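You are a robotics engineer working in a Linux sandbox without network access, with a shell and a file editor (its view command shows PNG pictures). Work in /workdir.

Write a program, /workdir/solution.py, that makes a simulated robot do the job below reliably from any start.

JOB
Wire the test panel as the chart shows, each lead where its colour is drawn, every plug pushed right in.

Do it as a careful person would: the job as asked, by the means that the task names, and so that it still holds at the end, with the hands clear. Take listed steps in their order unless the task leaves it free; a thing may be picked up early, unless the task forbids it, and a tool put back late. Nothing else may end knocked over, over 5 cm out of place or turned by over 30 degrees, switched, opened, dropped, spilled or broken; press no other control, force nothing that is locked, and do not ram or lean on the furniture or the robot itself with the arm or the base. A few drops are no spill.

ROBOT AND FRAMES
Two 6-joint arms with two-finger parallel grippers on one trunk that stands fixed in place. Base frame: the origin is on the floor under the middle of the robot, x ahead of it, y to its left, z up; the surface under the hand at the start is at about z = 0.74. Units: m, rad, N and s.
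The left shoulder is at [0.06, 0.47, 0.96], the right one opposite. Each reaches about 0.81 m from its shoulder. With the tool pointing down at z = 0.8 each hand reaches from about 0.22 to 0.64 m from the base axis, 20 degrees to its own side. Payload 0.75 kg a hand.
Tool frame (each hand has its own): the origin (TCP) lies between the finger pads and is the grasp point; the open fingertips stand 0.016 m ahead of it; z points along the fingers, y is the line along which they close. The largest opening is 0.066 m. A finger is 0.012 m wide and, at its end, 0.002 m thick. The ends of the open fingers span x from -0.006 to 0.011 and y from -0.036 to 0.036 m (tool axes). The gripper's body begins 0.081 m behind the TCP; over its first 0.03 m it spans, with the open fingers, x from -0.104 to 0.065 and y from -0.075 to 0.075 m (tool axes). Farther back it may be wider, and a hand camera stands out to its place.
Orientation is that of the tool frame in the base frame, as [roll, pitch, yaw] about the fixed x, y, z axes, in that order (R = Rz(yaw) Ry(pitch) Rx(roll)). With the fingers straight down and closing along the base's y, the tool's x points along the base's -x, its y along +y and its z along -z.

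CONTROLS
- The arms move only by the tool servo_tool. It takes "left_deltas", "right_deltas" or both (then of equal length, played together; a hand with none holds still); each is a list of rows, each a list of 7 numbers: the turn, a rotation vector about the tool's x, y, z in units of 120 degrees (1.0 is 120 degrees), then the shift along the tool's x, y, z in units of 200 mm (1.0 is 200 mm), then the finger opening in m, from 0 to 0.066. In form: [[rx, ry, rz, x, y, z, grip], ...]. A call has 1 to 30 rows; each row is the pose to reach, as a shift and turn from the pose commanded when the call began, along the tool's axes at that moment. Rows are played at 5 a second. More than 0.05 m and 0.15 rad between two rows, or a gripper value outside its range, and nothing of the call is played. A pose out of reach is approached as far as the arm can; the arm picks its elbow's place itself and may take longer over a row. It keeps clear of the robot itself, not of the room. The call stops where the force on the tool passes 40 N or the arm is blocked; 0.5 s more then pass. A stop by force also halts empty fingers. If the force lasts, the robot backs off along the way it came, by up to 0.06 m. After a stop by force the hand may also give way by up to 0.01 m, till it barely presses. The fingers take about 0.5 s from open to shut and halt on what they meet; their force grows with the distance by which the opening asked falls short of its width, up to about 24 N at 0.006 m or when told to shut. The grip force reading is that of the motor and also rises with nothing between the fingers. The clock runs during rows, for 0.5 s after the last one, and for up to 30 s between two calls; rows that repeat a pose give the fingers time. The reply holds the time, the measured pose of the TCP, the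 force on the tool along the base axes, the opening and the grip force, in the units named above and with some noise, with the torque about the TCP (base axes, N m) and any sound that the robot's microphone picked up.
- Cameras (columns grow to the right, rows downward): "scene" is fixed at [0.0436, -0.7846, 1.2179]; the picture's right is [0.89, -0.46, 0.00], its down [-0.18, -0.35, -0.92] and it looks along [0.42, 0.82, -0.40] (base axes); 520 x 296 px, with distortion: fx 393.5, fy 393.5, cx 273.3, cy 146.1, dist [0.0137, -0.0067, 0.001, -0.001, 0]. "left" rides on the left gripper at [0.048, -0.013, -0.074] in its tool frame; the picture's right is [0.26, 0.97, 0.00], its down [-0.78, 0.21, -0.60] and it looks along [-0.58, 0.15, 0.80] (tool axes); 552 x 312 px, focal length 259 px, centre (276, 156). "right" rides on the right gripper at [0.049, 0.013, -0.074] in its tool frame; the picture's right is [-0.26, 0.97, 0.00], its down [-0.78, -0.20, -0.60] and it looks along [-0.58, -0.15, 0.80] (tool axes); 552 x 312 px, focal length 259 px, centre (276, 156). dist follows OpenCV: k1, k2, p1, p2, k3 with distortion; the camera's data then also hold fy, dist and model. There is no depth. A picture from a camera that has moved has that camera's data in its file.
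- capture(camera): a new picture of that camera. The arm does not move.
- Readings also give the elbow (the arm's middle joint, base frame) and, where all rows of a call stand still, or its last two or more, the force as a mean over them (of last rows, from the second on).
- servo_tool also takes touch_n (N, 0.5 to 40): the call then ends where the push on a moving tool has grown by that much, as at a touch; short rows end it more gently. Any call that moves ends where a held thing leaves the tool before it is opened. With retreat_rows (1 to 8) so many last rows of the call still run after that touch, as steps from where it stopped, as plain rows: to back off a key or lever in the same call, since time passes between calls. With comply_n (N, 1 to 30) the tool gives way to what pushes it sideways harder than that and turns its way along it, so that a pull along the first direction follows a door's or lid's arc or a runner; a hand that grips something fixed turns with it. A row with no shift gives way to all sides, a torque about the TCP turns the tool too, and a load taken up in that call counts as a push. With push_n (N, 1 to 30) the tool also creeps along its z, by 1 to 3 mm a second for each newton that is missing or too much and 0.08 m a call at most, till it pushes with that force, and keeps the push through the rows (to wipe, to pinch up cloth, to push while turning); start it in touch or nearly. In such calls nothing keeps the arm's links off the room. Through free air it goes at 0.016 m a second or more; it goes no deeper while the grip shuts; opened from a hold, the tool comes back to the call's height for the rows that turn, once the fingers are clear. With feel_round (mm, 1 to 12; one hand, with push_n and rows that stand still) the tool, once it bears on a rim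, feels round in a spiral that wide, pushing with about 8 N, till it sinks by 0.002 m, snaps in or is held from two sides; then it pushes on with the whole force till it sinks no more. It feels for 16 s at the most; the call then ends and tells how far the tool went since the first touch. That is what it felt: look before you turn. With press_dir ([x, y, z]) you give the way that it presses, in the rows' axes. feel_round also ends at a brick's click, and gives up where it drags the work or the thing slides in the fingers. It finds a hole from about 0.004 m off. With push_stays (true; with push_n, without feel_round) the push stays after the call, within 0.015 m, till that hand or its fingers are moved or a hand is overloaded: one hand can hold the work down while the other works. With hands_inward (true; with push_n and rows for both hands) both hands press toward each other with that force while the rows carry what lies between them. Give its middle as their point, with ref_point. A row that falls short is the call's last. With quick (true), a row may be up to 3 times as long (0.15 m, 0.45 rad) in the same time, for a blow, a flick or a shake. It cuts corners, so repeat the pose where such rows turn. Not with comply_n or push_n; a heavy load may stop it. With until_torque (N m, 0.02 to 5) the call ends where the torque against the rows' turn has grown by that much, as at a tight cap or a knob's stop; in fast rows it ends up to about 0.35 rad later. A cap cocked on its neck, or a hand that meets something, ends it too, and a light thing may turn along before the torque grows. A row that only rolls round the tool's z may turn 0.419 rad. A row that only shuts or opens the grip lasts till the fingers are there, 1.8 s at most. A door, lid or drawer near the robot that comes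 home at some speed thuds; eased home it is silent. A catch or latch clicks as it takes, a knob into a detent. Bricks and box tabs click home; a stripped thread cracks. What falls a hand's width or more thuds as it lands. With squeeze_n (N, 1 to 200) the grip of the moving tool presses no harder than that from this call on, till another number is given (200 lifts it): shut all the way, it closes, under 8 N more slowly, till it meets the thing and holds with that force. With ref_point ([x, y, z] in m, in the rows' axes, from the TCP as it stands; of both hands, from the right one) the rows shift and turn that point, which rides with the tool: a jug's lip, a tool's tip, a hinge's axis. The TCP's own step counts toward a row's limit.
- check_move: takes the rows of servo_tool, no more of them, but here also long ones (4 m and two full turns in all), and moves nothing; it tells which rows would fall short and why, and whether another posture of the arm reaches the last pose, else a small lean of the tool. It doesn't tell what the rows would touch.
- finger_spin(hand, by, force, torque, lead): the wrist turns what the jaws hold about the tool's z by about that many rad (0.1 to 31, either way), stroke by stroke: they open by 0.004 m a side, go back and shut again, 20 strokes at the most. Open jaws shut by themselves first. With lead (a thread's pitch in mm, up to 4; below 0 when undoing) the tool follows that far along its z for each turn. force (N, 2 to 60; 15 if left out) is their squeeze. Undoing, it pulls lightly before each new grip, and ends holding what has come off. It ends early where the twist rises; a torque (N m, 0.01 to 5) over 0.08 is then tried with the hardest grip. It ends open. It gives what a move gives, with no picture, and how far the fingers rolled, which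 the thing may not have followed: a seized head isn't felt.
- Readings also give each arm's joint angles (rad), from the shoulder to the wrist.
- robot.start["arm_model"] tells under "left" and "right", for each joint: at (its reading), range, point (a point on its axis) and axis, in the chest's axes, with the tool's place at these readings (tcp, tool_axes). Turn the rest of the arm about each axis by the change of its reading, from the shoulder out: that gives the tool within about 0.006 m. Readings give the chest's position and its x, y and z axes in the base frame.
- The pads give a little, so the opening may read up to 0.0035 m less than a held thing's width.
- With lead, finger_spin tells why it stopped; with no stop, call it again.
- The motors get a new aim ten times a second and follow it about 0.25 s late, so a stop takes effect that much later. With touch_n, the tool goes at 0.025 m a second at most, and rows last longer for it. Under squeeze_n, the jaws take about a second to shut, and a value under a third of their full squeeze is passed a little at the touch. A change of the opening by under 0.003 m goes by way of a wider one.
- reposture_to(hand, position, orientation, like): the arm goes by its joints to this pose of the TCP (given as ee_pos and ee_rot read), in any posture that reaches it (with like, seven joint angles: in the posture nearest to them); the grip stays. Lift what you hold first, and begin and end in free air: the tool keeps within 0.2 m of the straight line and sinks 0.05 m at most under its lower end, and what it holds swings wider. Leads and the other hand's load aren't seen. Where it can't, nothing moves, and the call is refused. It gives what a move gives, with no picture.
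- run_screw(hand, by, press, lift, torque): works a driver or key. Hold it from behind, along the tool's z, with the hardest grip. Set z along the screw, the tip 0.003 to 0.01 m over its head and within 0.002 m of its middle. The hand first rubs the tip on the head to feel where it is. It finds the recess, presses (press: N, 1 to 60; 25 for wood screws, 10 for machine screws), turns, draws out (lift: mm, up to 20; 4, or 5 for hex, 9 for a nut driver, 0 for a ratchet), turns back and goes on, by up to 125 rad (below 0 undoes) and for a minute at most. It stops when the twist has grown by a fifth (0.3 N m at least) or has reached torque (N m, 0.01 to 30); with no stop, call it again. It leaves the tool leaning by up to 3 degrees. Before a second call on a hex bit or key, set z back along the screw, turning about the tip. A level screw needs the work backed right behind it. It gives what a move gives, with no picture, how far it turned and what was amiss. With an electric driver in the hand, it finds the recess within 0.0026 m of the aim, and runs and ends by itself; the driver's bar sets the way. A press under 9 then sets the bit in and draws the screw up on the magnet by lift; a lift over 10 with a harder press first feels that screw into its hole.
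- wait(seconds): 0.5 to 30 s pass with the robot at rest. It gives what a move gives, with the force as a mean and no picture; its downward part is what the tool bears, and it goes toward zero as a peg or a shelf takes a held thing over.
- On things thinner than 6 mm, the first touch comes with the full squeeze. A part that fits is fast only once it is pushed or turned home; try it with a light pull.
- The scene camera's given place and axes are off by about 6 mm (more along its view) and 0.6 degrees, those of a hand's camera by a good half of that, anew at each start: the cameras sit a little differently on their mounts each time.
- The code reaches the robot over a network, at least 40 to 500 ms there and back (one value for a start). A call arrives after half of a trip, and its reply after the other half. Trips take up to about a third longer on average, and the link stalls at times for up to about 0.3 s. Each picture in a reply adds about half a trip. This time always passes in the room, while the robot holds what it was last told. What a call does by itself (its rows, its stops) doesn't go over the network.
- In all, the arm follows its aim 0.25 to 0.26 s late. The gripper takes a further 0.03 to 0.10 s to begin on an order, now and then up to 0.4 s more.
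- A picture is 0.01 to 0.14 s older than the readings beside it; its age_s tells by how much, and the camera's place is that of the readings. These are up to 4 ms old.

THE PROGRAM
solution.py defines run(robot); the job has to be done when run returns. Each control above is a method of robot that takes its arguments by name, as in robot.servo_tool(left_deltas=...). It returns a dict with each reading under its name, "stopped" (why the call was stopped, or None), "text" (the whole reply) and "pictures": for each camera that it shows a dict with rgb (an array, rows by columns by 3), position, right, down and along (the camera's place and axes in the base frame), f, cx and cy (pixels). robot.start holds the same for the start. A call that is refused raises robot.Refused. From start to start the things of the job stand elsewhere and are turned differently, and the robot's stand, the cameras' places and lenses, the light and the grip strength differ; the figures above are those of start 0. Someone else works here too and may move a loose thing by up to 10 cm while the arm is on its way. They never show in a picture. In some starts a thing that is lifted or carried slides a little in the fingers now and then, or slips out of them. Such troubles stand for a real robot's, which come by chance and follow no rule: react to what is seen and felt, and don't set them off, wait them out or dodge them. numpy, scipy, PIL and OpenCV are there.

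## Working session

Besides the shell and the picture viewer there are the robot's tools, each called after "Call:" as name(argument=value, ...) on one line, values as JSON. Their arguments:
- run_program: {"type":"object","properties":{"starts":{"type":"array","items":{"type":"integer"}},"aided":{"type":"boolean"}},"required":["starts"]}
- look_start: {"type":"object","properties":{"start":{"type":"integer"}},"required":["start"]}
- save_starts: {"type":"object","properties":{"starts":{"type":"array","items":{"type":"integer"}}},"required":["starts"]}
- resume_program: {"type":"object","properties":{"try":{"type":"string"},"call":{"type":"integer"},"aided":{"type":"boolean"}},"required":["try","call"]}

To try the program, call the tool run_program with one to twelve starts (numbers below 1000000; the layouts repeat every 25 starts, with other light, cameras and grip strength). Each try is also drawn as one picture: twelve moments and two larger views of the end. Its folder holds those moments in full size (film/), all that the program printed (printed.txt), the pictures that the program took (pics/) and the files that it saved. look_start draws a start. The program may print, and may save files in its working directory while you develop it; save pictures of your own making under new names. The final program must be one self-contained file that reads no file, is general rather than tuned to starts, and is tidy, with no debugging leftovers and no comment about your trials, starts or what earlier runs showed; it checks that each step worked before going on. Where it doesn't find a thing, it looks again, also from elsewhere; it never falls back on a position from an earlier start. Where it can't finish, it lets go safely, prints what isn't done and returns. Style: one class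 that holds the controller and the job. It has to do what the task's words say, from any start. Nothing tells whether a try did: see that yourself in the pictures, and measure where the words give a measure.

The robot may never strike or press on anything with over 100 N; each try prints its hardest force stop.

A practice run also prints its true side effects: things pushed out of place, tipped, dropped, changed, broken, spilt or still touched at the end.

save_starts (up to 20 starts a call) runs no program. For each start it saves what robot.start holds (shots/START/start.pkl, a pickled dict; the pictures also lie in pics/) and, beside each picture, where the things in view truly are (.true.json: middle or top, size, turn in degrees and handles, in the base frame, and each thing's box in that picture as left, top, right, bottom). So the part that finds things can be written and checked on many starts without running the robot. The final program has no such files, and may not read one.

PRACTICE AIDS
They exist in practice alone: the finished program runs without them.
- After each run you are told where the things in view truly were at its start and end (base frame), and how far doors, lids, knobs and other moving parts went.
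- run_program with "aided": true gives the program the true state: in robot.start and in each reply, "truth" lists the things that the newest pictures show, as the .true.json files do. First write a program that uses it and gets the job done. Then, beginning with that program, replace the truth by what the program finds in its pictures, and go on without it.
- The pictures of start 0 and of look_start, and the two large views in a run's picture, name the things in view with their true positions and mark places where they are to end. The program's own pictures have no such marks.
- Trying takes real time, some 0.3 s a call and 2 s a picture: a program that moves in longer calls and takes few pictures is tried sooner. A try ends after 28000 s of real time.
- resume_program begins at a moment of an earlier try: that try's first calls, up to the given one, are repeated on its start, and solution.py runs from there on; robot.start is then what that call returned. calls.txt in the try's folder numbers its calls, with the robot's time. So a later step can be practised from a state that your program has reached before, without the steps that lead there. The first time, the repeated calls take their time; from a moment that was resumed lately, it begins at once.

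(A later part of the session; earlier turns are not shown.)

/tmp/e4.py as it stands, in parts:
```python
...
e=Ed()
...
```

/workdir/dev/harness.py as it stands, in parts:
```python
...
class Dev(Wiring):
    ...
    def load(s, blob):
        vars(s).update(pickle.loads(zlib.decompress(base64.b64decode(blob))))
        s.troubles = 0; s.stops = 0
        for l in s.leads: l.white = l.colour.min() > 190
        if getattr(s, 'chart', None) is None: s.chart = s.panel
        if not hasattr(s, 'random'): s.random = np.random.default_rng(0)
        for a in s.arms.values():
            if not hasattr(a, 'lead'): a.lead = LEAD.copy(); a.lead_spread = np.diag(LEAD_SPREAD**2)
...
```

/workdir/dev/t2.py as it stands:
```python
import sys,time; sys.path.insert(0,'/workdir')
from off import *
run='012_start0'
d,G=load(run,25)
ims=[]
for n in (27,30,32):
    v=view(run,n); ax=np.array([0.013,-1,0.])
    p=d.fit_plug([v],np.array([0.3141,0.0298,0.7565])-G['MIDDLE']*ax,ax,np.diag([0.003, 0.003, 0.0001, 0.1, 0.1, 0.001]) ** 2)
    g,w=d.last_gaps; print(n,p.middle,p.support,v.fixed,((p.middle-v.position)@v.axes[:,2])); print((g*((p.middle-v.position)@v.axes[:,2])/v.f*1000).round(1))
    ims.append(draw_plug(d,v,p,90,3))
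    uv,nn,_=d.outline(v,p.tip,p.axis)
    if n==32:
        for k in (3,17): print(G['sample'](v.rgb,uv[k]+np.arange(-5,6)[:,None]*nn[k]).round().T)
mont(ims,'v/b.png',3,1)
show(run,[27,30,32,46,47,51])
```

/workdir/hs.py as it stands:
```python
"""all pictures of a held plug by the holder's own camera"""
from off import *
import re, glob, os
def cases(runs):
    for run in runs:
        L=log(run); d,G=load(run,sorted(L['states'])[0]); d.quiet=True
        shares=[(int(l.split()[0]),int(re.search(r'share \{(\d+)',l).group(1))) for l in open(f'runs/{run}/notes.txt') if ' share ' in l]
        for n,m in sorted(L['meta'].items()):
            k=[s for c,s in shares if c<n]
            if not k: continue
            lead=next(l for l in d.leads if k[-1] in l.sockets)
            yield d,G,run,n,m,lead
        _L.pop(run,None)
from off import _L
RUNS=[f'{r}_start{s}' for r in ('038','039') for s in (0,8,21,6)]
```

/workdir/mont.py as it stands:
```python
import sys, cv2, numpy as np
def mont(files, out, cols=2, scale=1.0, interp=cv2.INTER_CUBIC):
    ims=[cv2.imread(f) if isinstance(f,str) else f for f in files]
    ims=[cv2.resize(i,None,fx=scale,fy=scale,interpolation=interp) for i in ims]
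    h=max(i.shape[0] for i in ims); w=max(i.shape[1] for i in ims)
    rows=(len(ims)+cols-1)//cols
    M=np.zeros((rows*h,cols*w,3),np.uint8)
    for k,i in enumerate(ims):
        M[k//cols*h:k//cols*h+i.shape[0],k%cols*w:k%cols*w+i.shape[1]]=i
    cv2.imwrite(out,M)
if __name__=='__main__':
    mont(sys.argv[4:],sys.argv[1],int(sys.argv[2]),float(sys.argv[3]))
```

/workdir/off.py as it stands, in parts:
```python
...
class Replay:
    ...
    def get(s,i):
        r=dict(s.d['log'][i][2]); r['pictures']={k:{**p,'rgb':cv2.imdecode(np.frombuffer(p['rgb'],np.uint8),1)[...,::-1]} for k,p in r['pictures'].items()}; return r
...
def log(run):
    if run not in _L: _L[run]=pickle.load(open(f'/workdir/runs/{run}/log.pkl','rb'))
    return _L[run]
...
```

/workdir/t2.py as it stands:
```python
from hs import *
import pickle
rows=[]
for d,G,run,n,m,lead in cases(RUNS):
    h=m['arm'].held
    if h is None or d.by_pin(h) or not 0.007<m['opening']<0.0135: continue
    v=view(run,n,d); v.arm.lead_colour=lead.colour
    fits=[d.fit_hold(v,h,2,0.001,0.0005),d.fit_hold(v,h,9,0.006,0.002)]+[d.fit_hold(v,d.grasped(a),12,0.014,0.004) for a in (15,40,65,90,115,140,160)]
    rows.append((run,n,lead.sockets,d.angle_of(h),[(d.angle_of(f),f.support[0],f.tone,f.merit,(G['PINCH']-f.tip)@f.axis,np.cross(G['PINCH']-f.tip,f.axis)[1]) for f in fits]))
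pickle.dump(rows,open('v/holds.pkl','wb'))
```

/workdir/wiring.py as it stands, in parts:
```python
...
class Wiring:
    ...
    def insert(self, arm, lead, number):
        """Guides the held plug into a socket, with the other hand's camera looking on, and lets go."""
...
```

```bash
cd /workdir; sed -n 1720,2151p wiring.py
```

```text
        lead.place = plug.middle

    def meeting_place(self):
        """Where a plug hangs for a hand to take it: in front of the panel, in reach of both."""
        return np.array([np.clip(self.panel[0] - FACE[0] - 0.04, 0.32, 0.35), 0, self.panel[2] + 0.16])

    def held_at(self, arm, position, tilt):
        """A posture at a place with the fingers leaning away from the shoulder, by about a tilt."""
        for change in (0, -8, -16, -24, -32):
            q = self.easy_posture(arm, position, self.facing(arm, position, tilt + change))
            if q is not None:
                return q
        return self.within_reach(arm, position, self.facing(arm, position, 30))

    def beside(self, arm):
        """A posture next to the meeting place."""
        return self.held_at(arm, self.meeting_place() + [0, 0.07 * arm.side, 0.03], 45)

    def come_level(self):
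        """Brings hands that are one over the other side by side, swinging the cable clear of the lower one."""
        low, high = sorted(self.arms.values(), key=lambda arm: self.tool(arm)[0][2])
        (bottom, facing), (top, axes) = self.tool(low), self.tool(high)
        if top[2] < bottom[2] + 0.15 or not (low.held and high.held):
            return
        ahead, length = unit(facing[:, 2] * [1, 1, 0]), np.linalg.norm(top - bottom)
        tries = []
        for back, aside in ((0.05, 0.15), (0.04, 0.17), (0.06, 0.12)):
            lows = [self.within_reach(low, bottom - back * ahead, facing)] * 2 + [self.beside(low)]
            places = [top[:2], top[:2] + [0, 0.08 * high.side],
                      self.tool_at(low, lows[2])[0][:2] + [0.03, aside * high.side]]
            highs = []
            for place, q in zip(places, lows):
                anchor = self.tool_at(low, q)[0]
                height = np.sqrt(max(length ** 2 - np.sum((place - anchor[:2]) ** 2), 0))
                highs.append(self.within_reach(high, np.r_[place, anchor[2] + height], axes))
            tries.append(self.route({high.name: highs + [self.beside(high)], low.name: lows + lows[-1:]}))
        self.follow(max(tries, key=lambda paths: min(self.clearance(paths), 0.01)))

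    def hang(self, arm, shake):
        """Lifts a lead by one plug till the other hangs at the meeting place, the cable on the inner side."""
        other, place = self.other(arm), self.meeting_place()
        top = self.held_at(arm, place + [0.015, 0.03 * arm.side, 0.248], 55)
        top[5] = -0.6
        if other.held:
            self.come_level()
            self.travel({each.name: self.beside(each) for each in (arm, other)})
            self.follow(self.route({
                arm.name: [self.shifted(arm, arm.q, place[2] + 0.19), top],
                other.name: [self.shifted(other, other.q, 0), self.held_at(other, place - 0.012 * UP, 45)]}))
            self.let_go(other)
        else:
            if other.side * self.tool(other)[0][1] < 0.15:
                self.park(other)
            here = self.tool(arm)[0]
            down = self.held_at(arm, np.r_[min(here[0], 0.45), here[1], self.panel[2] + 0.26], 12)
            spun = np.r_[down[:5], -1.3]
            down[5] = np.clip(arm.q[5] + arm.q[3], *(arm.limits[:, 5] + [0.15, -0.15]))
            high = self.held_at(arm, self.tool_at(arm, down)[0] + 0.12 * UP, 55)
            high[5] = -2.6 if shake else top[5]
            self.follow(self.route({arm.name: [self.shifted(arm, arm.q, self.panel[2] + ABOVE), down, spun, high, top]}))

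    def views_near(self, grasp, tree):
        """Yields pictures of a plug in the air, taken a little way back from a planned grasp."""
        arm, target = grasp.arm, grasp.plug.middle
        offset, mounting = self.camera_mount(arm)
        wanted = unit(target - grasp.position - grasp.axes @ offset)
        options, sights = [], []
        for azimuth, tilt in product(range(-130, 131, 10), (15, 30, 45)):
            axes = leaning(azimuth, tilt)
            sight = axes @ mounting @ unit(np.array([0, -0.15, 1]))
            position = target - 0.2 * sight - axes @ offset
            q = self.easy_posture(arm, position, axes)
            if q is not None and self.room(position, axes, OPEN)[0] > 0.03 \
                    and self.gap(tree, position, axes, OPEN) > 0.025:
                options.append((np.linalg.norm(sight - wanted) + 0.5 * self.strain(q) - tilt / 100, q, sight))
        arm.grip = OPEN
        for _, q, sight in sorted(options, key=lambda option: option[0]):
            if all(np.linalg.norm(unit(sight[:2]) - unit(other[:2])) > 0.4 for other in sights):
                self.travel({arm.name: q}, 0 if sights else ABOVE)
                sights.append(sight)
                yield self.look(arm)

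    def take_hanging(self, holder, lead):
        """Has the other hand find and take the plug that hangs below an arm."""
        arm, place = self.other(holder), self.meeting_place()
        choices = self.choices(arm, lead, (40, 45, 50, 70, 90, 110))
        tree = self.hand_tree(*self.tool(holder), 2 * RADIUS, holder.held)
        plug = SimpleNamespace(middle=place, axis=UP, cable=place + 0.125 * UP)
        grasp = self.best_grasp(plug, choices[:3], tree, 0.3 * lead.mishaps)
        views = []
        for view, merit in zip(self.views_near(grasp, tree), (None, 0.55, 0.45, 0.4)):
            views.append(view)
            if merit:
                plug = self.find_hanging(views, lead, place)
                self.note("in air", plug.middle, plug.axis, plug.merits, plug.support, "cable", 1000 * (plug.cable - plug.middle))
                if plug.merit > merit and plug.support.mean() > 0.6 * merit:
                    break
        else:
            raise Trouble("a plug was not seen in the air")
        grasp = self.best_grasp(plug, choices, tree, 0.1 * lead.mishaps, grasp.axes)
        if grasp.cost == np.inf:
            raise Trouble("a plug hangs where the other hand cannot take it")
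        self.note("air grasp", arm.name, grasp.cost, self.angle_of(grasp), grasp.axis[1], grasp.axes[:, 2], self.cable_room(arm, grasp.plug, grasp.position, grasp.axes))
        arm.grip, arm.drift = grasp.opening, np.zeros(6)
        stops = [self.easy_posture(arm, grasp.position + (APPROACH + back * np.array([1, 1, 0])) * grasp.retreat,
                                   grasp.axes) for back in (0.05, 0.025, 0)]
        self.follow(self.route({arm.name: [q for q in stops if q is not None]}))
        self.take(grasp, self.sight_again(plug, lead, [self.look(arm)] + views), lead)
        self.check_hold(arm, self.look(arm), True)

    def unplug(self, lead, number):
        """Pulls a plug out again, so as to get at the other end of its lead."""
        arm = self.take_turn(lead.hands[number])
        del self.seated[number]
        cost, azimuth, angle = min((*self.way_in(arm, self.grasped(angle), number, 0.2 * lead.mishaps), angle)
                                   for angle in (44, 48, 52))
        self.seated[number] = lead
        if cost >= BARRED:
            raise Trouble("a plug cannot be reached")
        arm.grip = CLEAR
        position, axes = self.over(self.grasped(angle), number, azimuth, -PIN)
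        self.travel({arm.name: self.within_reach(arm, position + APPROACH * unit(0.4 * UP - axes[:, 2]), axes)})
        self.draw_out(arm, number, position, axes)

    def draw_out(self, arm, number, position, axes):
        """Grasps a seated plug at a pose, from a few centimetres off, and pulls it out of its socket."""
        for back in (0.015, 0, 0):
            self.look(arm)
            self.line(arm, position - back * axes[:, 2], axes, speed=0.05)
        position, axes = self.tool(arm)
        held = SimpleNamespace(tip=axes.T @ (self.on_panel(SOCKETS[number]) - PIN * UP - position) * [1, 0, 1],
                               axis=unit(axes.T @ UP * [1, 0, 1]))
        try:
            self.shut(arm, held, self.seated[number])
            for pull in (6, 12):
                self.line(arm, self.tool(arm)[0] + 0.022 * UP, speed=0.03, push=-pull)
                self.check_hold(arm, self.look(arm))
                if self.tip_from(arm, number)[2] > -0.002:
                    del self.seated[number]
                    return
            raise Trouble("a plug did not come out")
        except Trouble:
            self.let_go(arm)
            raise

    # ------------------------------------------------------------------ inserting

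    def measure_hold(self, arm):
        """Measures how the plug sits between the fingers with both cameras; tells if both saw it well."""
        views = [self.look(arm), self.look(self.other(arm))]
        self.check_hold(arm, views[0])
        if self.holds(views[1].arm):
            self.check_hold(views[1].arm, views[1])
        if not all(view.fixed for view in views):
            self.note("no stereo", [view.fixed for view in views])
            return False
        position, axes = self.tool(arm)
        plug = self.placed(arm.held, position, axes)
        for _ in range(2):
            plug = self.fit_plug(views, plug.tip, plug.axis, np.diag([0.002] * 3 + [0.06] * 3) ** 2)
        held = SimpleNamespace(tip=axes.T @ (plug.tip - position), axis=axes.T @ plug.axis)
        self.note("stereo", 1000 * held.tip, self.angle_of(held), plug.support, "moved", 1000 * (held.tip - arm.held.tip))
        if plug.support.min() > 0.12:
            arm.held = held
        return plug.support[1] > 0.2

    def tip_from(self, arm, number):
        return self.placed(arm.held, *self.tool(arm)).tip - self.on_panel(SOCKETS[number])

    def dip(self, arm, number, azimuth):
        """Lines the pin up with a socket and lowers it by the shoulder alone; tells if it went in."""
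        slope = self.jacobian(arm, arm.q, arm.held.tip)[:3, 1]
        height = self.tip_from(arm, number)[2]
        for tolerance in np.linspace(0.0005, 0.0014, 7):
            height = 0.009 if height < 0.0025 else min(height - 0.001, 0.007)
            position, axes = self.over(arm.held, number, azimuth, 0)
            self.line(arm, position + slope * height / slope[2], axes, speed=0.05)
            tip = self.tip_from(arm, number)
            height, miss = tip[2], np.linalg.norm(tip - slope * tip[2] / slope[2])
            if miss < tolerance and height < 0.0085:
                break
        self.note("hover", 1000 * tip, 1000 * miss, 1000 * tolerance)
        return self.sink(arm, number)

    def sink(self, arm, number):
        """Lowers the pin by the shoulder alone; tells if it went into the socket."""
        slope = self.jacobian(arm, arm.q, arm.held.tip)[2, 1]
        change = np.array([0, -(self.tip_from(arm, number)[2] + 0.007) / slope, 0, 0, 0, 0])
        self.follow({arm.name: [arm.q + share * change for share in (0.33, 0.66, 1)]}, hold=2, push=0)
        self.note("dip", 1000 * self.tip_from(arm, number), self.reply[arm.name + "_ft_force"])
        return self.tip_from(arm, number)[2] < -0.003

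    def circle(self, arm, position, axes, radii, turns, push):
        """Moves the tool round a pose on a level spiral, pushing down."""
        angles = 2 * np.pi * (np.linspace(0, turns, len(radii)) + self.random.random())
        self.follow({arm.name: [self.posture(arm, position + radius * about_z(angle)[:, 0], axes)
                                for radius, angle in zip(radii, angles)]}, push=push)

    def rub(self, arm, number, azimuth, radius):
        """Slides the pin's tip round on the face, pressing lightly; tells if it fell into the socket."""
        radii = radius * np.r_[np.sqrt(np.linspace(0.08, 1, 24)), 0.5, 0]
        self.circle(arm, *self.over(arm.held, number, azimuth, -0.002), radii, 2, 1.6)
        self.note("rub", 1000 * self.tip_from(arm, number), self.reply[arm.name + "_ft_force"])
        return self.sink(arm, number)

    def sweep(self, arm, number, azimuth):
        """Pushes a cable away from a socket with the pin's tip."""
        position, axes = self.over(arm.held, number, azimuth, -0.001)
        self.circle(arm, position, axes, np.r_[np.linspace(0.004, 0.012, 36), [0.012] * 12], 3.5, 1.0)
        self.line(arm, self.tool(arm)[0] + 0.008 * UP, speed=0.05, push=0)
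        self.note("swept")

    def push_home(self, arm, number, azimuth):
        """Pushes a plug whose pin is in the socket's mouth; tells if it snapped in or else stands a pull."""
        snaps, lean = self.snaps, np.zeros(3)
        for depth, push in ((0.011, 0), (0.014, 3), (0.016, 7), (0.016, 11), (0.016, 14)):
            position, axes = self.over(arm.held, number, azimuth, -depth)
            if self.snaps == snaps and push > 10:
                self.circle(arm, position + lean, axes, [0.001] + [0.002] * 12 + [0.001, 0], 2, push - 2)
            self.line(arm, position + lean, axes, speed=0.02, push=push)
            if self.snaps == snaps and push != 3:
                self.check_hold(arm, self.look(arm))
            tip = self.tip_from(arm, number)
            self.note("push", push, 1000 * tip, self.reply[arm.name + "_ft_force"])
            if self.snaps > snaps and push > 10:
                return True
            if self.snaps == snaps and (tip[2] > (-0.005 if push else -0.0035) or np.linalg.norm(tip[:2]) > 0.008):
                return False
            if self.snaps == snaps and np.linalg.norm(tip[:2]) > 0.0012:
                lean[:2] = np.clip(lean[:2] - 0.6 * tip[:2], -0.003, 0.003)
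        if tip[2] > -0.0143:
            return False
        self.line(arm, self.tool(arm)[0] + 0.002 * UP, speed=0.02, push=-6)
        self.check_hold(arm, self.look(arm))
        self.note("pull", 1000 * self.tip_from(arm, number), self.reply[arm.name + "_ft_force"])
        fast = self.tip_from(arm, number)[2] < -0.0135
        if fast:
            self.line(arm, *self.over(arm.held, number, azimuth, -0.016), speed=0.02, push=9)
        return fast

    def stand_off(self, view, lead, number):
        """How far a close picture shows a plug standing out of its socket."""
        rises = np.arange(-0.002, 0.016, 0.00025)
        tips = self.on_panel(SOCKETS[number]) + (rises - PIN)[:, None] * UP
        along, end, like = OUTLINE[:, 0], OUTLINE[:, 3], self.likeness(view, lead)
        uv, normals, weights = self.outline(view, tips, np.tile(UP, (len(rises), 1)))
        weights *= (along >= PIN) * np.where((end != 0) | (along > BARREL), 1, 0.3) * (sample(view.fingers, uv) == 0)
        step = np.linalg.norm(sample(view.smooth, uv + normals) - sample(view.smooth, uv - normals), axis=-1)
        own = sample(like, uv - 2 * normals) - 0.5 * sample(like, uv + 2 * normals)
        scores = (weights * step / (step + 25) * (0.6 + own)).sum(axis=-1) - 100 * np.abs(rises)
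        self.note("SEAT", number, view.fixed, 1000 * rises[scores.argmax()], scores.max(), scores[6:11].max())
        return rises[scores.argmax()] if view.fixed else 0

    def insert(self, arm, lead, number):
        """Guides the held plug into a socket, with the other hand's camera looking on, and lets go."""
        other = self.other(arm)
        azimuth = self.way_in(arm, arm.held, number, 0.2 * lead.mishaps)[1]
        if not other.held:
            other.grip = OPEN
        posts = [self.lookout(other, number, azimuth, [])]
        self.note("insert", number, arm.name, azimuth)
        self.come_level()
        self.travel({arm.name: self.within_reach(arm, *self.over(arm.held, number, azimuth, 0.03)), other.name: posts[0]})
        planned, snaps, blocked = arm.held, self.snaps, False
        for attempt in range(5):
            self.check_hold(arm, self.look(arm), True)
            if abs(self.angle_of(arm.held) - self.angle_of(planned)) > 5:
                ways = self.ways_in(arm, arm.held, number)
                if (self.costs_of(ways, self.seated)[np.abs(ways[:, 0] - azimuth) < 6] >= BARRED).all():
                    raise Trouble("a plug has swung in the fingers")
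            if blocked:
                self.sweep(arm, number, azimuth)
            self.line(arm, *self.over(arm.held, number, azimuth, 0.012), speed=0.06, push=0 if attempt else None)
            if (not self.measure_hold(arm) or attempt == 2) and attempt and len(posts) < 3:
                posts.append(self.lookout(other, number, azimuth, posts))
                self.note("other lookout")
                self.travel({other.name: posts[-1]}, 0.1)
                self.measure_hold(arm)
            entered = self.dip(arm, number, azimuth) or self.rub(arm, number, azimuth, 0.0022 + 0.0003 * attempt)
            if not (entered and self.push_home(arm, number, azimuth)):
                blocked = self.tip_from(arm, number)[2] < -0.012
                self.line(arm, self.tool(arm)[0] + (0.01 - self.tip_from(arm, number)[2]) * UP, speed=0.05, push=0)
                if self.snaps <= snaps:
                    continue
            self.seated[number], pose = lead, self.over(arm.held, number, azimuth, -PIN)
            self.let_go(arm)
            if self.snaps > snaps or any(self.stand_off(self.look(arm), lead, number) < 0.002 for _ in range(2)):
                return
            self.draw_out(arm, number, *pose)
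            blocked = True
        lead.awkward = arm.held
        raise Trouble("a plug did not go into its socket")

    # ------------------------------------------------------------------------ job

    def advance(self, lead):
        """Does the next step toward connecting a lead."""
        done = [number for number in lead.sockets if number in self.seated]
        holders = [arm for arm in self.arms.values() if self.holds(arm)]
        jobs = {arm.name: [number for number in self.duties(arm, lead) if arm.held is not lead.awkward
                           and self.way_in(arm, arm.held, number)[0] < BARRED] for arm in holders}
        unfit = [arm.name for arm in holders if self.duties(arm, lead) and not jobs[arm.name]]
        if done and not holders and lead.searches >= 3:
            lead.searches = 0
            self.unplug(lead, done[0])
        elif not holders:
            lead.searches += bool(done)
            self.pick_up(lead)
        elif not done and (len(holders) < 2 or unfit):
            holder = next((arm for arm in holders if arm.name not in unfit[:1]), holders[0])
            self.hang(holder, lead.mishaps > 0)
            self.take_hanging(holder, lead)
        elif any(jobs.values()):
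            number, hand = max(((number, hand) for hand in jobs for number in jobs[hand]),
                               key=lambda job: SOCKETS[job[0], 0])
            self.insert(self.arms[hand], lead, number)
        else:
            self.lay_down(holders[0], lead)

    def recover(self):
        """Opens the hands that hold nothing, or both if a cable keeps stopping them, and draws them clear."""
        tangled = self.stops > 1
        if tangled:
            self.stops = 0
        for arm in self.arms.values():
            try:
                if tangled:
                    self.set_grip(arm, OPEN)
                if not self.holds(arm) and arm.grip < CLEAR:
                    self.set_grip(arm, CLEAR)
                position, axes = self.tool(arm)
                if position[2] < self.panel[2] + 0.06 or not arm.held:
                    way = UP if arm.held else UP * (position[2] < self.panel[2] + 0.06) - axes[:, 2]
                    self.line(arm, position + 0.05 * unit(way), push=0)
            except Trouble as trouble:
                self.note(trouble)

    def connect(self, lead):
        """Seats both plugs of a lead, taking up the work again after a mishap."""
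        if all(number in self.seated for number in lead.sockets):
            return
        self.share_out(lead, self.seated, self.all_ways(lead.sockets))
        self.note('share', lead.hands)
        lead.mishaps, lead.searches, lead.awkward, self.stops = 0, 0, None, 0
        for _ in range(30):
            if all(number in self.seated for number in lead.sockets) or lead.mishaps > 8:
                return
            try:
                self.advance(lead)
            except (Trouble, ValueError) as trouble:
                self.note("TROUBLE", trouble)
                lead.mishaps += 1
                self.recover()
            self.mark(lead.sockets)

    def put_down(self, lead):
        """Lays down what the hands still hold of a lead, and opens them."""
        for arm in self.arms.values():
            try:
                if self.holds(arm):
                    self.lay_down(arm, lead)
            except Trouble as trouble:
                self.note(trouble)
        for arm in self.arms.values():
            if arm.grip < CLEAR:
                self.set_grip(arm, CLEAR)
                arm.held = None

    def inspect(self):
        """Looks over the panel, and strikes out the plugs that are not in their sockets."""
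        seated, self.seated = self.seated, {}
        views = []
        try:
            for spot in ((0, 0.06, 0), (0, -0.06, 0)):
                self.seated = seated
                views += [view for view in islice(self.views_of(self.on_panel(np.array(spot))), 2) if view.fixed]
            self.seated = {}
            bare = [self.match_marks(view, 3)[0] for view in views]
        finally:
            self.seated = seated
        for number, lead in list(seated.items()):
            socket = self.on_panel(SOCKETS[number])
            merits = self.plug_merit(views, [self.likeness(view, lead) for view in views],
                                     socket[None] + (MIDDLE - PIN) * UP, UP[None]).ravel()
            empty = [(np.linalg.norm(marks - socket, axis=1) < 0.001).any() for marks in bare]
            self.note("inspect", number, merits, empty)
            if any(empty) and merits.max() < 0.45:
                del seated[number]

    def prepare(self):
        """Finds the panel, reads the chart, looks where the leads lie and plans their order."""
        for remaining in (2, 1, 0):
            try:
                self.survey()
                self.read_chart()
                self.take_stock()
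                return self.plan()
            except Trouble as trouble:
                self.note("TROUBLE", trouble)
                if not remaining:
                    raise

    def wire(self):
        """Connects the leads, and again those that an inspection finds wanting."""
        for _ in range(3):
            for lead in self.leads:
                self.connect(lead)
                self.put_down(lead)
            self.inspect()
            if len(self.seated) == len(SOCKETS):
                return

    def work(self):
        """Does the whole job, takes the hands away and tells what is not done."""
        try:
            self.prepare()
            self.wire()
        except Trouble as trouble:
            print(f"Gave up: {trouble}.")
        for arm in self.arms.values():
            try:
                self.set_grip(arm, max(arm.grip, CLEAR))
                self.park(arm)
            except Trouble as trouble:
                print(f"The {arm.name} hand is not parked: {trouble}.")
        empty = [number for number in range(len(SOCKETS)) if number not in self.seated]
        print(f"Not done: sockets {empty} (counted from the far left) have no plug." if empty
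              else "All leads are plugged in as the chart shows.")


def run(robot):
    Wiring(robot).work()
```

```bash
cd /workdir; cat mk.py; cat dev/job.py; cat off.py; cat ed.py; cat sm.py; cat lg.py; ls dev runs | head -80
```

```text
"""mk.py experiment [run call]: builds solution.py for development"""
import sys, pickle, base64
s=open('wiring.py').read()+open('dev/harness.py').read()+open('dev/lib1.py').read()+open(f'dev/{sys.argv[1]}.py').read()
if len(sys.argv)>2:
    d=pickle.load(open(f'runs/{sys.argv[2]}/log.pkl','rb')); print(sorted(d['states']))
    s+='\nBLOB = %r\n'%base64.b64encode(d['states'][int(sys.argv[3])]).decode()
open('solution.py','w').write(s)
MAXT = 16
def experiment(d):
    connect = d.connect
    def conn(lead):
        connect(lead); d.save()
    d.connect = conn
    try:
        if d.panel is not None: d.prepare = lambda: None
        else:
            prep = d.prepare
            def prepare():
                prep(); d.note('PLACES', [(l.sockets, None if l.place is None else l.place.round(3).tolist()) for l in d.leads]); d.mark('stock')
            d.prepare = prepare
        d.work()
        d.mark('end')
    finally:
        print('SEATED', len(d.seated), 'troubles', getattr(d, 'troubles', 0), 'calls', d.ncall, 'cpu', round(time.process_time()))
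"""offline replay of a logged try with the present code"""
import pickle, sys, numpy as np, cv2, base64
class Done(Exception): pass
class Replay:
    offline=True
    class Refused(Exception): pass
    def __init__(s, run, at=None):
        s.d=pickle.load(open(f'/workdir/runs/{run}/log.pkl','rb')); s.start=s.d['start']; s.i=0 if at is None else at-s.d['first']
    def get(s,i):
        r=dict(s.d['log'][i][2]); r['pictures']={k:{**p,'rgb':cv2.imdecode(np.frombuffer(p['rgb'],np.uint8),1)[...,::-1]} for k,p in r['pictures'].items()}; return r
    def __getattr__(s,name):
        def f(**a):
            if s.i>=len(s.d['log']): raise Done('end')
            n,b,r=s.d['log'][s.i]
            if n!=name: raise Done(f'diverged at {s.i+s.d["first"]+1}: {name} vs {n}')
            s.i+=1
            if isinstance(r,tuple): raise s.Refused(*r)
            return s.get(s.i-1)
        return f
def load(run, at=None, exp=None):
    G={}; exec(compile(open('/workdir/wiring.py').read(),'wiring.py','exec'),G); exec(compile(open('/workdir/dev/harness.py').read(),'dev/harness.py','exec'),G)
    exec(compile(open('/workdir/dev/lib1.py').read(),'dev/lib1.py','exec'),G)
    if exp: exec(compile(open(f'/workdir/dev/{exp}.py').read(),f'dev/{exp}.py','exec'),G)
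    r=Replay(run,at); d=G['Dev'](r)
    if at is not None and at in r.d['states']:
        d.load(base64.b64encode(r.d['states'][at]))
        j=r.i-1
        while j>=0 and (r.d['log'][j][0]=='capture' or isinstance(r.d['log'][j][2],tuple)): j-=1
        if j>=0: d.reply=r.get(j)
    elif r.d['blob']: d.load(r.d['blob'])
    return d,G

from types import SimpleNamespace
from mont import mont
_L={}
def log(run):
    if run not in _L: _L[run]=pickle.load(open(f'/workdir/runs/{run}/log.pkl','rb'))
    return _L[run]
def pic(run,n):
    L=log(run); p=list(L['log'][n-1-L['first']][2]['pictures'].values())[0]
    return cv2.imdecode(np.frombuffer(p['rgb'],np.uint8),1)
def captures(run):
    L=log(run); return [(i+1+L['first'],e[1]['camera']) for i,e in enumerate(L['log']) if e[0]=='capture']
def view(run,n,d=None):
    v=SimpleNamespace(**log(run)['meta'][n]); v.rgb=np.ascontiguousarray(pic(run,n)[...,::-1],dtype=np.float32); v.grey=v.rgb.mean(2); v.smooth=cv2.GaussianBlur(v.rgb,(0,0),0.7); v.number=n; v.misfit=None
    if d: v.fingers=d.finger_mask(v).astype(np.float32)
    return v
def show(run,ns,cols=3,scale=1.0,out='/workdir/v/a.png'):
    ims=[]
    for n in ns:
        im=pic(run,n).copy(); cv2.putText(im,str(n),(4,16),0,0.55,(0,255,255),2); ims.append(im)
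    mont(ims,out,cols,scale)
def draw_plug(d,v,p,half=None,scale=4,gamma=1.0):
    uv,n,w=d.outline(v,p.tip,p.axis); c=d.project(v,p.tip+0.026*p.axis)
    half=half or int(0.034*v.f/np.linalg.norm(p.tip-v.position))
    M=np.array([[scale,0,(half-c[0])*scale],[0,scale,(half-c[1])*scale]]); s=2*half*scale
    im=cv2.warpAffine((255*(v.rgb[...,::-1]/255)**gamma).astype(np.uint8),M,(s,s),flags=cv2.INTER_CUBIC)
    for q,k in zip(uv,w): cv2.circle(im,tuple(np.round(M@np.r_[q,1]).astype(int).tolist()),2,(255,0,255) if k>0 else (0,255,255),-1)
    cv2.circle(im,tuple(np.round(M@np.r_[d.project(v,p.tip),1]).astype(int).tolist()),2,(0,0,255),-1)
    return im
if __name__=='__main__':
    run=sys.argv[1]
    if len(sys.argv)==2: print(captures(run))
    else:
        ns=[]
        for a in sys.argv[4:]:
            if '-' in a:
                lo,hi=map(int,a.split('-')); ns+=[n for n,c in captures(run) if lo<=n<=hi]
            else: ns.append(int(a))
        show(run,ns,int(sys.argv[2]),float(sys.argv[3]))
class Ed:
    def __init__(s): s.s=open('/workdir/wiring.py').read()
    def rep(s,a,b,n=1):
        assert s.s.count(a)==n,(s.s.count(a),a); s.s=s.s.replace(a,b)
    def between(s,a,b,new):
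        assert s.s.count(a)==1,(s.s.count(a),a)
        i=s.s.index(a); j=len(s.s) if b is None else s.s.index(b,i+1); s.s=s.s[:i]+new+s.s[j:]
    def method(s,name,new):
        import re
        m=re.search(r'^(    @staticmethod\n)?    def %s\('%name,s.s,re.M); assert m,name
        n=re.search(r'(?<=\n)(    (@staticmethod|def |# ---)|\S)',s.s[m.end():])
        j=m.end()+n.start() if n else len(s.s)
        s.s=s.s[:m.start()]+(new.strip('\n')+'\n\n' if new.strip() else '')+s.s[j:]
    def save(s): compile(s.s,'w','exec'); open('/workdir/wiring.py','w').write(s.s.rstrip('\n')+'\n')
"""sm.py RUN: troubles by start"""
import sys,glob,re
for f in sorted(glob.glob(f'/workdir/runs/{sys.argv[1]}_start*/notes.txt'),key=lambda f:int(re.search(r'start(\d+)',f).group(1))):
    out=[]; last=None; lead=''
    for l in open(f):
        w=l.split()
        if len(w)<4 or not w[0].isdigit(): continue
        t=' '.join(w[3:])
        if w[3]=='share': lead='<'+','.join(f'{a}{b[0].upper()}' for a,b in re.findall(r"(\d+): '(\w+)'",t))+'>'; continue
        s=None
        if w[3]=='TROUBLE': s=t[8:].replace('a plug ','').replace('the ','')[:34]
        elif w[3]=='PANEL': s='PANEL'+t[11:].split(']')[0]+']'
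        elif w[3] in('swept','other','lay'): s=w[3]
        elif w[3]=='REPLY' and 'heard' in t and 'snap' not in t: s=t.split('heard: ')[1][:12]
        if s:
            if s==last: out[-1]+='+'
            else: out.append(f'{lead} {w[0]} {s}'.strip()); lead=''
            last=s
    print('##',re.search(r'start(\d+)',f).group(1),'; '.join(out))
"""lg.py RUN [from to] [all]: the log, shortened"""
import sys,re
run=sys.argv[1]; lo=int(sys.argv[2]) if len(sys.argv)>2 else 0; hi=int(sys.argv[3]) if len(sys.argv)>3 else 10**9
skip=sys.argv[4].split(',') if len(sys.argv)>4 else ['fix','stock','glance']
import os
f=f'/workdir/runs/{run}/notes.txt'
for l in open(f if os.path.exists(f) else f'/workdir/runs/{run}/printed.txt'):
    w=l.split()
    if len(w)>3 and w[0].isdigit():
        if not lo<=int(w[0])<=hi or w[3] in skip: continue
        l=re.sub(r'( \| )?stops so far: \d+, the hardest at \d+ N','',l)
        if l.split()[3:]==['REPLY']: continue
        l=l.replace('out of reach, approached as far as the arm can','SHORT')
        l=' '.join(w[:1]+l.split()[3:])
    print(l.rstrip()[:190])
dev:
an_fing.py
an_fric.py
an_k.py
an_pose.py
an_pose2.py
base.py
e1.py
e10.py
e11.py
e12.py
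e13.py
e14.py
e15.py
e16.py
e17.py
e18.py
e19.py
e2.py
e20.py
e21.py
e3.py
e37.py
e4.py
e5.py
e6.py
e7.py
e8.py
e9.py
harness.py
job.py
lib1.py
meas1.py
poses.pkl
rings.py
series.pkl
t1.py
t2.py
t3.py
t4.py
t5.py
t_ik.py
tail.py
wiring_024.py
wiring_033.py
wiring_036.py
wiring_037.py
wiring_039.py
wiring_040.py
wiring_041.py

runs:
004_start0
005_start0
006_start0
007_start0
008_start0
008_start1
008_start5
008_start7
009_start0
009_start21
010_start0
010_start21
011_start0
011_start21
011_start7
012_start0
013_start0
014_start0
015_start0
016_start0
017_start0
018_start0
019_start0
020_start0
021_start0
022_start0
023_start0
024_start0
```

```bash
cd /workdir; python sm.py 041; cat /tmp/t2.py; df -h /workdir | tail -1
```

```text
## 1 
## 3 <5R,12R> 101 lay+++; 181 did not come out; 200 lay++; 258 an arm was stopped+; 273 PANEL [-0.0174 -0.0085 0 -0.1338]; 284 lay; <3L,4R> 386 other; <11L,14R> 717 an arm was stopped
## 4 <1L,2L> 101 lay+; <11L,14R> 477 other
## 5 <0L,6L> 722 is not where it was seen; 742 lay; 743 pop | stoppe; 743 an arm was stopped; 748 lay; 783 other+; 827 did not go into its socket; 832 lay; 852 fingers missed a plug; 859 PANEL [-0.0203 0.0074 0 0.1445]
## 7 <11L,14R> 546 an arm was stopped; <7L,16R> 735 pop; 736 lay; 746 PANEL [-0.02 0.0143 0 -0.0394]; 746 lies where no hand can take it+; 770 pop; 782 is not where it was seen; 826 other+; 873 did not go into its socket
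## 9 <0L,6L> 97 lay+; 134 is not where it was seen+; 161 pop; 196 lay; <7R,16L> 669 other; 689 an arm was stopped; 693 thud; 697 an arm was stopped++; 732 fingers missed a plug; 742 lies where no hand can take it; 749 PANEL [-0.0961 -0.0092 0 0.0379]; 751 lies where no hand can take it+; 780 an arm was stopped; <9L,15R> 906 other; 917 PANEL [-0.0017 -0.0016 0 0.0115]; <7L,16R> 958 lies where no hand can take it; 971 an arm was stopped; 983 is not where it was seen; 998 pop; 1012 is not where it was seen; 1034 fingers did not get round a plug
## 10 <11L,14R> 511 other+
## 14 <1L,2L> 96 lay; 112 is not where it was seen; <0L,6L> 159 lies where no hand can take it+++; 197 is not where it was seen; 205 lies where no hand can take it+; 223 is not where it was seen; 237 lies where no hand can take it; <10R,13L> 520 is not where it was seen; <9L,15R> 727 swept; 730 other+; 759 has swung in fingers; <0L,6L> 830 lies where no hand can take it; 853 is not where it was seen; 863 lies where no hand can take it; 886 is not where it was seen
## 16 <0L,6L> 98 lay; <9R,15L> 714 swept; <3L,4R> 757 lies where no hand can take it++; 795 an arm was stopped; 813 is not where it was seen; 822 lies where no hand can take it; 833 is not where it was seen; 851 an arm was stopped; 863 lies where no hand can take it; <10R,13L> 871 PANEL [-0.0035 0.0008 0 -0.0279]; 885 is not where it was seen++; 933 did not come out; 945 is not where it was seen; 955 lies where no hand can take it; 977 an arm was stopped
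## 17 <0L,6L> 97 lay; <7R,16L> 538 an arm was stopped
## 19 <3R,4R> 99 lay+
## 23 <7R,16L> 453 other+; <3L,4R> 728 lies where no hand can take it++; 767 did not come out; 783 lies where no hand can take it++; 816 pop; 819 an arm was stopped+; 831 thud; <8L,17R> 862 pop; 863 lay; 881 robot refused a step: it found no; 939 other+; 985 an arm was stopped; 993 PANEL [-0.0029 0.0007 0 -0.0157]; 998 an arm was stopped; 1017 fingers missed a plug; 1024 PANEL [0.0105 0.0017 0 0.0626]; 1048 robot refused a step: it found no; 1085 an arm was stopped; 1090 lay; 1125 an arm was stopped
import sys; sys.path.insert(0,'/workdir')
from off import *
# replay from the start with the present code, as far as the calls agree
d,G=load(sys.argv[1]); G['MUTE']=('fix','few','hold','flat','stock','glance')
try: d.work()
except Done as e: print('END',repr(e))
/dev/vda        252G  6.1G   76G   8% /
```

```bash
cd /workdir; cat dev/harness.py; cat > /tmp/sn.py <<'E'
import sys,glob,re; sys.path.insert(0,'/workdir')
from off import *
for f in sorted(glob.glob('/workdir/runs/041_start*')):
    run=f.split('/')[-1]; L=pickle.load(open(f+'/log.pkl','rb'))
    first=[int(l.split()[0]) for l in open(f+'/notes.txt') if len(l.split())>3 and l.split()[3]=='inspect']
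    first=sorted(set(first))
    hs=[(i+1,e[2].get('heard')) for i,e in enumerate(L['log']) if isinstance(e[2],dict) and e[2].get('heard')]
    n=first[0]
    print(run,first,'snaps',sum(str(h).count('snap') for i,h in hs if i<=n),'pops',[(i,h) for i,h in hs if i<=n and h!='snap'], 'pull notes',[l.split()[0] for l in open(f+'/notes.txt') if len(l.split())>3 and l.split()[3] in('pull','SEAT') and int(l.split()[0])<n])
E
python /tmp/sn.py
```

```text
# ---- development harness
import pickle, time, base64, zlib, traceback, copy
np.set_printoptions(precision=4, suppress=True, linewidth=220)
def _fmt(w):
    if isinstance(w, (float, np.floating)): return '%.4g' % w
    if isinstance(w, np.ndarray) and w.dtype.kind == 'f': return '[' + ' '.join('%.4g' % round(v, 4 if np.abs(w).max() < 1.5 else 1) for v in w.ravel()) + ']'
    return str(w)
class Abort(Exception): pass
class Dev(Wiring):
    def __init__(s, robot):
        s.log = []; s.meta = {}; s.ncall = 0; s.t0 = time.time(); s.states = {}
        if 'left' in robot.start['pictures'] and 'right' in robot.start['pictures'] and 'arm_model' in robot.start: super().__init__(robot)
        else: s.robot, s.reply = robot, robot.start
    quiet = False
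    def note(s, *w, **k):
        if s.quiet or (w and isinstance(w[0], str) and w[0] in globals().get('MUTE', ())): return
        line = ' '.join(['%4d %5.0f %5.0f' % (s.ncall, s.reply['t'], time.time()-s.t0)] + [_fmt(x) for x in w])
        if getattr(s.robot, 'offline', False) is True: print(line)
        else:
            with open('notes.txt', 'a') as f: print(line, file=f)
        if w and isinstance(w[0], str) and w[0] == 'TROUBLE':
            s.troubles = getattr(s, 'troubles', 0) + 1
            if isinstance(w[1], ValueError): s.note('TRACE', ''.join(traceback.format_exception(w[1])[-4:]))
            if globals().get('MAXT'):
                s.snap('scene', 'left', 'right')
                if s.troubles >= MAXT: raise Abort()
    def call(s, name, **a):
        s.ncall += 1
        try:
            r = super().call(name, **a)
        except Trouble as e:
            if isinstance(e.__cause__, s.robot.Refused): s.log.append((name, a, e.args))
            raise
        c = dict(r); c['pictures'] = {k: {**p, 'rgb': cv2.imencode('.png', np.ascontiguousarray(p['rgb'][..., ::-1]))[1].tobytes()} for k, p in r.get('pictures', {}).items()}
        s.log.append((name, a, c))
        x = [l for l in r['text'].split('\n')[1:] if not any(k in l for k in ('_ee_', '_ft_', '_torque', '_width', 'gripper_force', 'joint angles', 'elbow', 'chest', 'joints allow', 'mean force', 'stops so far', 'truth'))]
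        if x: s.note('REPLY', ' | '.join(x)[:260])
        return r
    def look(s, arm, *a, **k):
        v = super().look(arm, *a, **k)
        s.meta[s.ncall] = {k: copy.deepcopy(x) for k, x in vars(v).items() if k not in ('rgb', 'grey', 'smooth', 'fingers', 'misfit')}; v.number = s.ncall
        return v
    def state(s):
        return {k: v for k, v in vars(s).items() if k not in ('robot', 'log', 'meta', 'states', 't0') and not callable(v)}
    def mark(s, name=None):
        s.states[s.ncall] = zlib.compress(pickle.dumps({**s.state(), 'reply': {**s.reply, 'pictures': {}}})); s.note('MARK', name)
    def load(s, blob):
        vars(s).update(pickle.loads(zlib.decompress(base64.b64decode(blob))))
        s.troubles = 0; s.stops = 0
        for l in s.leads: l.white = l.colour.min() > 190
        if getattr(s, 'chart', None) is None: s.chart = s.panel
        if not hasattr(s, 'random'): s.random = np.random.default_rng(0)
        for a in s.arms.values():
            if not hasattr(a, 'lead'): a.lead = LEAD.copy(); a.lead_spread = np.diag(LEAD_SPREAD**2)
    def save(s):
        if getattr(s.robot, 'offline', False) is not True:
            pickle.dump(dict(start=s.robot.start, log=s.log, states=s.states, meta=s.meta, first=s.ncall-len(s.log), blob=globals().get('BLOB')), open('log.pkl', 'wb'))
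    def where(s, arm, tag=''):
        p, R = s.tool(arm); s.note(tag, arm.name, 'tool', p, 'z', R[:, 2], 'q', arm.q.round(2), 'F', s.reply[arm.name+'_ft_force'], 'w', s.reply[arm.name+'_width'])
    def snap(s, *cams):
        for c in cams: s.call('capture', camera=c)
def run(robot):
    d = Dev(robot)
    if globals().get('BLOB'): d.load(BLOB)
    try:
        experiment(d)
    except Abort: print('aborted')
    finally:
        d.save()

cv2.setNumThreads(1)
041_start1 [688] snaps 18 pops [] pull notes []
041_start10 [746] snaps 18 pops [] pull notes []
041_start14 [826] snaps 16 pops [] pull notes []
041_start16 [746] snaps 18 pops [] pull notes ['709']
041_start17 [717] snaps 18 pops [] pull notes []
041_start19 [700] snaps 18 pops [] pull notes []
041_start23 [721] snaps 18 pops [] pull notes []
041_start3 [890] snaps 18 pops [] pull notes []
041_start4 [719] snaps 18 pops [] pull notes []
041_start5 [701, 900] snaps 17 pops [] pull notes ['261', '266']
041_start7 [720, 943] snaps 18 pops [] pull notes []
041_start9 [953] snaps 17 pops [(161, 'pop'), (693, 'thud')] pull notes ['587', '592', '664']
```

```bash
cd /workdir; python lg.py 041_start5 235 275 fix,stock,glance,flat,width,few,hold; echo; python lg.py 041_start9 570 600 fix,stock,glance,flat,width,few,hold; grep -h "inspect" runs/041_start5/notes.txt | head -18
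```

```text
235 push 7 [1.9 1.2 -10.9] [-0.8, -2.6, 18.8]
236 REPLY heard: snap
237 push 11 [-1.2 -0.6 -16.8] [8.9, 6.0, 6.3]
240 MARK (5, 12)
240 insert 12 left -55
246 stereo [23.6 -0.1 35.7] 42.68 [0.3874 0.474] moved [-0.4095 -0.04 1.349]
247 hover [0.3 -1.2 4.9] 0.3707 0.5
248 dip [-0.3 0.4 -3.3] [-4.9, 9.0, 3.1]
250 push 0 [-0.4 0.4 -8] [-0.4, 0.4, 5.2]
251 push 3 [1.2 -1.2 -10.8] [-7.6, 13.7, 11.1]
253 push 7 [0.8 -1.2 -14.1] [6.1, -8.0, 10.4]
256 push 11 [-0.9 1.4 -15.9] [2.2, -3.6, 11.8]
259 push 14 [-1.4 2 -16.1] [1.6, -0.6, 13.8]
261 pull [-1.6 2.1 -15.9] [9.8, -18.1, -13.1]
266 SEAT 12 True 0.25 20.55 20.55
266 MARK (5, 12)
266 share {0: 'left', 6: 'right'}
271 found [([0.506, -0.245, 0.754], [-0.01, -1.0, 0.05], [0.73, 0.9], [0.54, 0.74]), ([0.546, -0.245, 0.754], [-0.03, -1.0, 0.03], [0.68, 0.83], [0.55, 0.69]), ([0.507, -0.257, 0.75], [-0.19
271 pick (0, 6) right 0.4791 48 [-0 0.6691 -0.7431]
273 plug [0.5063 -0.2442 0.7543] [0.0058 -1 0] [0.6254] 0.9221 [0 0 0] miss [-14.9 2.4 37.1]
275 plug [0.5067 -0.2442 0.7543] [0.0038 -1 0.0001] [0.6183] 0.8922 [0.4001 0.0562 -0.0142] miss [-6.3 0.7 12.2]

573 hover [0.4134 0.0823 1.376] 0.3394 1.25
574 dip [-0.9 -0.5 -3.8] [-1.3, -1.3, 4.2]
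576 push 0 [1.4 1.1 -5.4] [-5.0, -7.4, 7.7]
577 push 3 [0.6 0.5 -9.5] [-3.1, -6.0, 13.9]
579 push 7 [-0.1 0.1 -15.2] [-4.7, -8.9, 18.1]
582 push 11 [0.1 0.6 -15.6] [-0.4, 1.7, 15.3]
585 push 14 [0.3 0.6 -15.7] [3.2, 6.5, 16.6]
587 pull [0.1 0.6 -15.5] [3.9, 4.2, -14.2]
592 SEAT 10 True 0 19.48 19.48
592 MARK (10, 13)
592 insert 13 left -20
598 stereo [25.7 0.6 27.4] 52.13 [0.4252 0.3636] moved [0.0129 0.1669 0.1581]
 701  1284  2097 inspect 1 [0.5956 0.7363 0.4113 0.15] [np.True_, np.True_, np.False_, np.False_]
 701  1284  2097 inspect 2 [0.9477 0.5318 0.4159 0.15] [np.True_, np.True_, np.False_, np.False_]
 701  1284  2097 inspect 3 [0.3546 0.5036 0.5439 0.4496] [np.False_, np.True_, np.True_, np.True_]
 701  1284  2097 inspect 4 [0.2749 0.5223 0.6416 0.4694] [np.False_, np.False_, np.True_, np.True_]
 701  1284  2097 inspect 5 [0.8141 0.8809 0.15 0.8763] [np.False_, np.False_, np.False_, np.True_]
 701  1284  2097 inspect 12 [0.2084 0.15 0.8175 0.4805] [np.False_, np.False_, np.True_, np.False_]
 701  1284  2097 inspect 0 [0.15 0.15 0.4076 0.15] [np.True_, np.False_, np.False_, np.False_]
 701  1284  2097 inspect 6 [0.7918 0.7541 0.15 0.6907] [np.True_, np.False_, np.False_, np.False_]
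 701  1284  2097 inspect 7 [0.4876 0.7149 0.15 0.15] [np.False_, np.False_, np.False_, np.False_]
 701  1284  2097 inspect 16 [0.6931 0.15 0.742 0.537] [np.False_, np.False_, np.True_, np.False_]
 701  1284  2097 inspect 11 [0.4032 0.15 0.4045 0.5464] [np.False_, np.False_, np.False_, np.False_]
 701  1284  2097 inspect 14 [0.6477 0.5426 0.15 0.4798] [np.False_, np.False_, np.False_, np.False_]
 701  1284  2097 inspect 8 [0.7574 0.7861 0.581 0.15] [np.False_, np.False_, np.False_, np.False_]
 701  1284  2097 inspect 17 [0.0378 0.15 0.4997 0.5468] [np.False_, np.False_, np.True_, np.True_]
 701  1284  2097 inspect 10 [0.6356 0.4037 0.2551 0.3247] [np.False_, np.False_, np.False_, np.False_]
 701  1284  2097 inspect 13 [0.5142 0.3651 0.15 0.15] [np.True_, np.False_, np.False_, np.False_]
 701  1284  2097 inspect 9 [0.8548 0.8115 0.5638 0.7333] [np.False_, np.False_, np.True_, np.False_]
 701  1284  2097 inspect 15 [0.9395 0.15 0.15 0.4769] [np.True_, np.False_, np.False_, np.False_]
```

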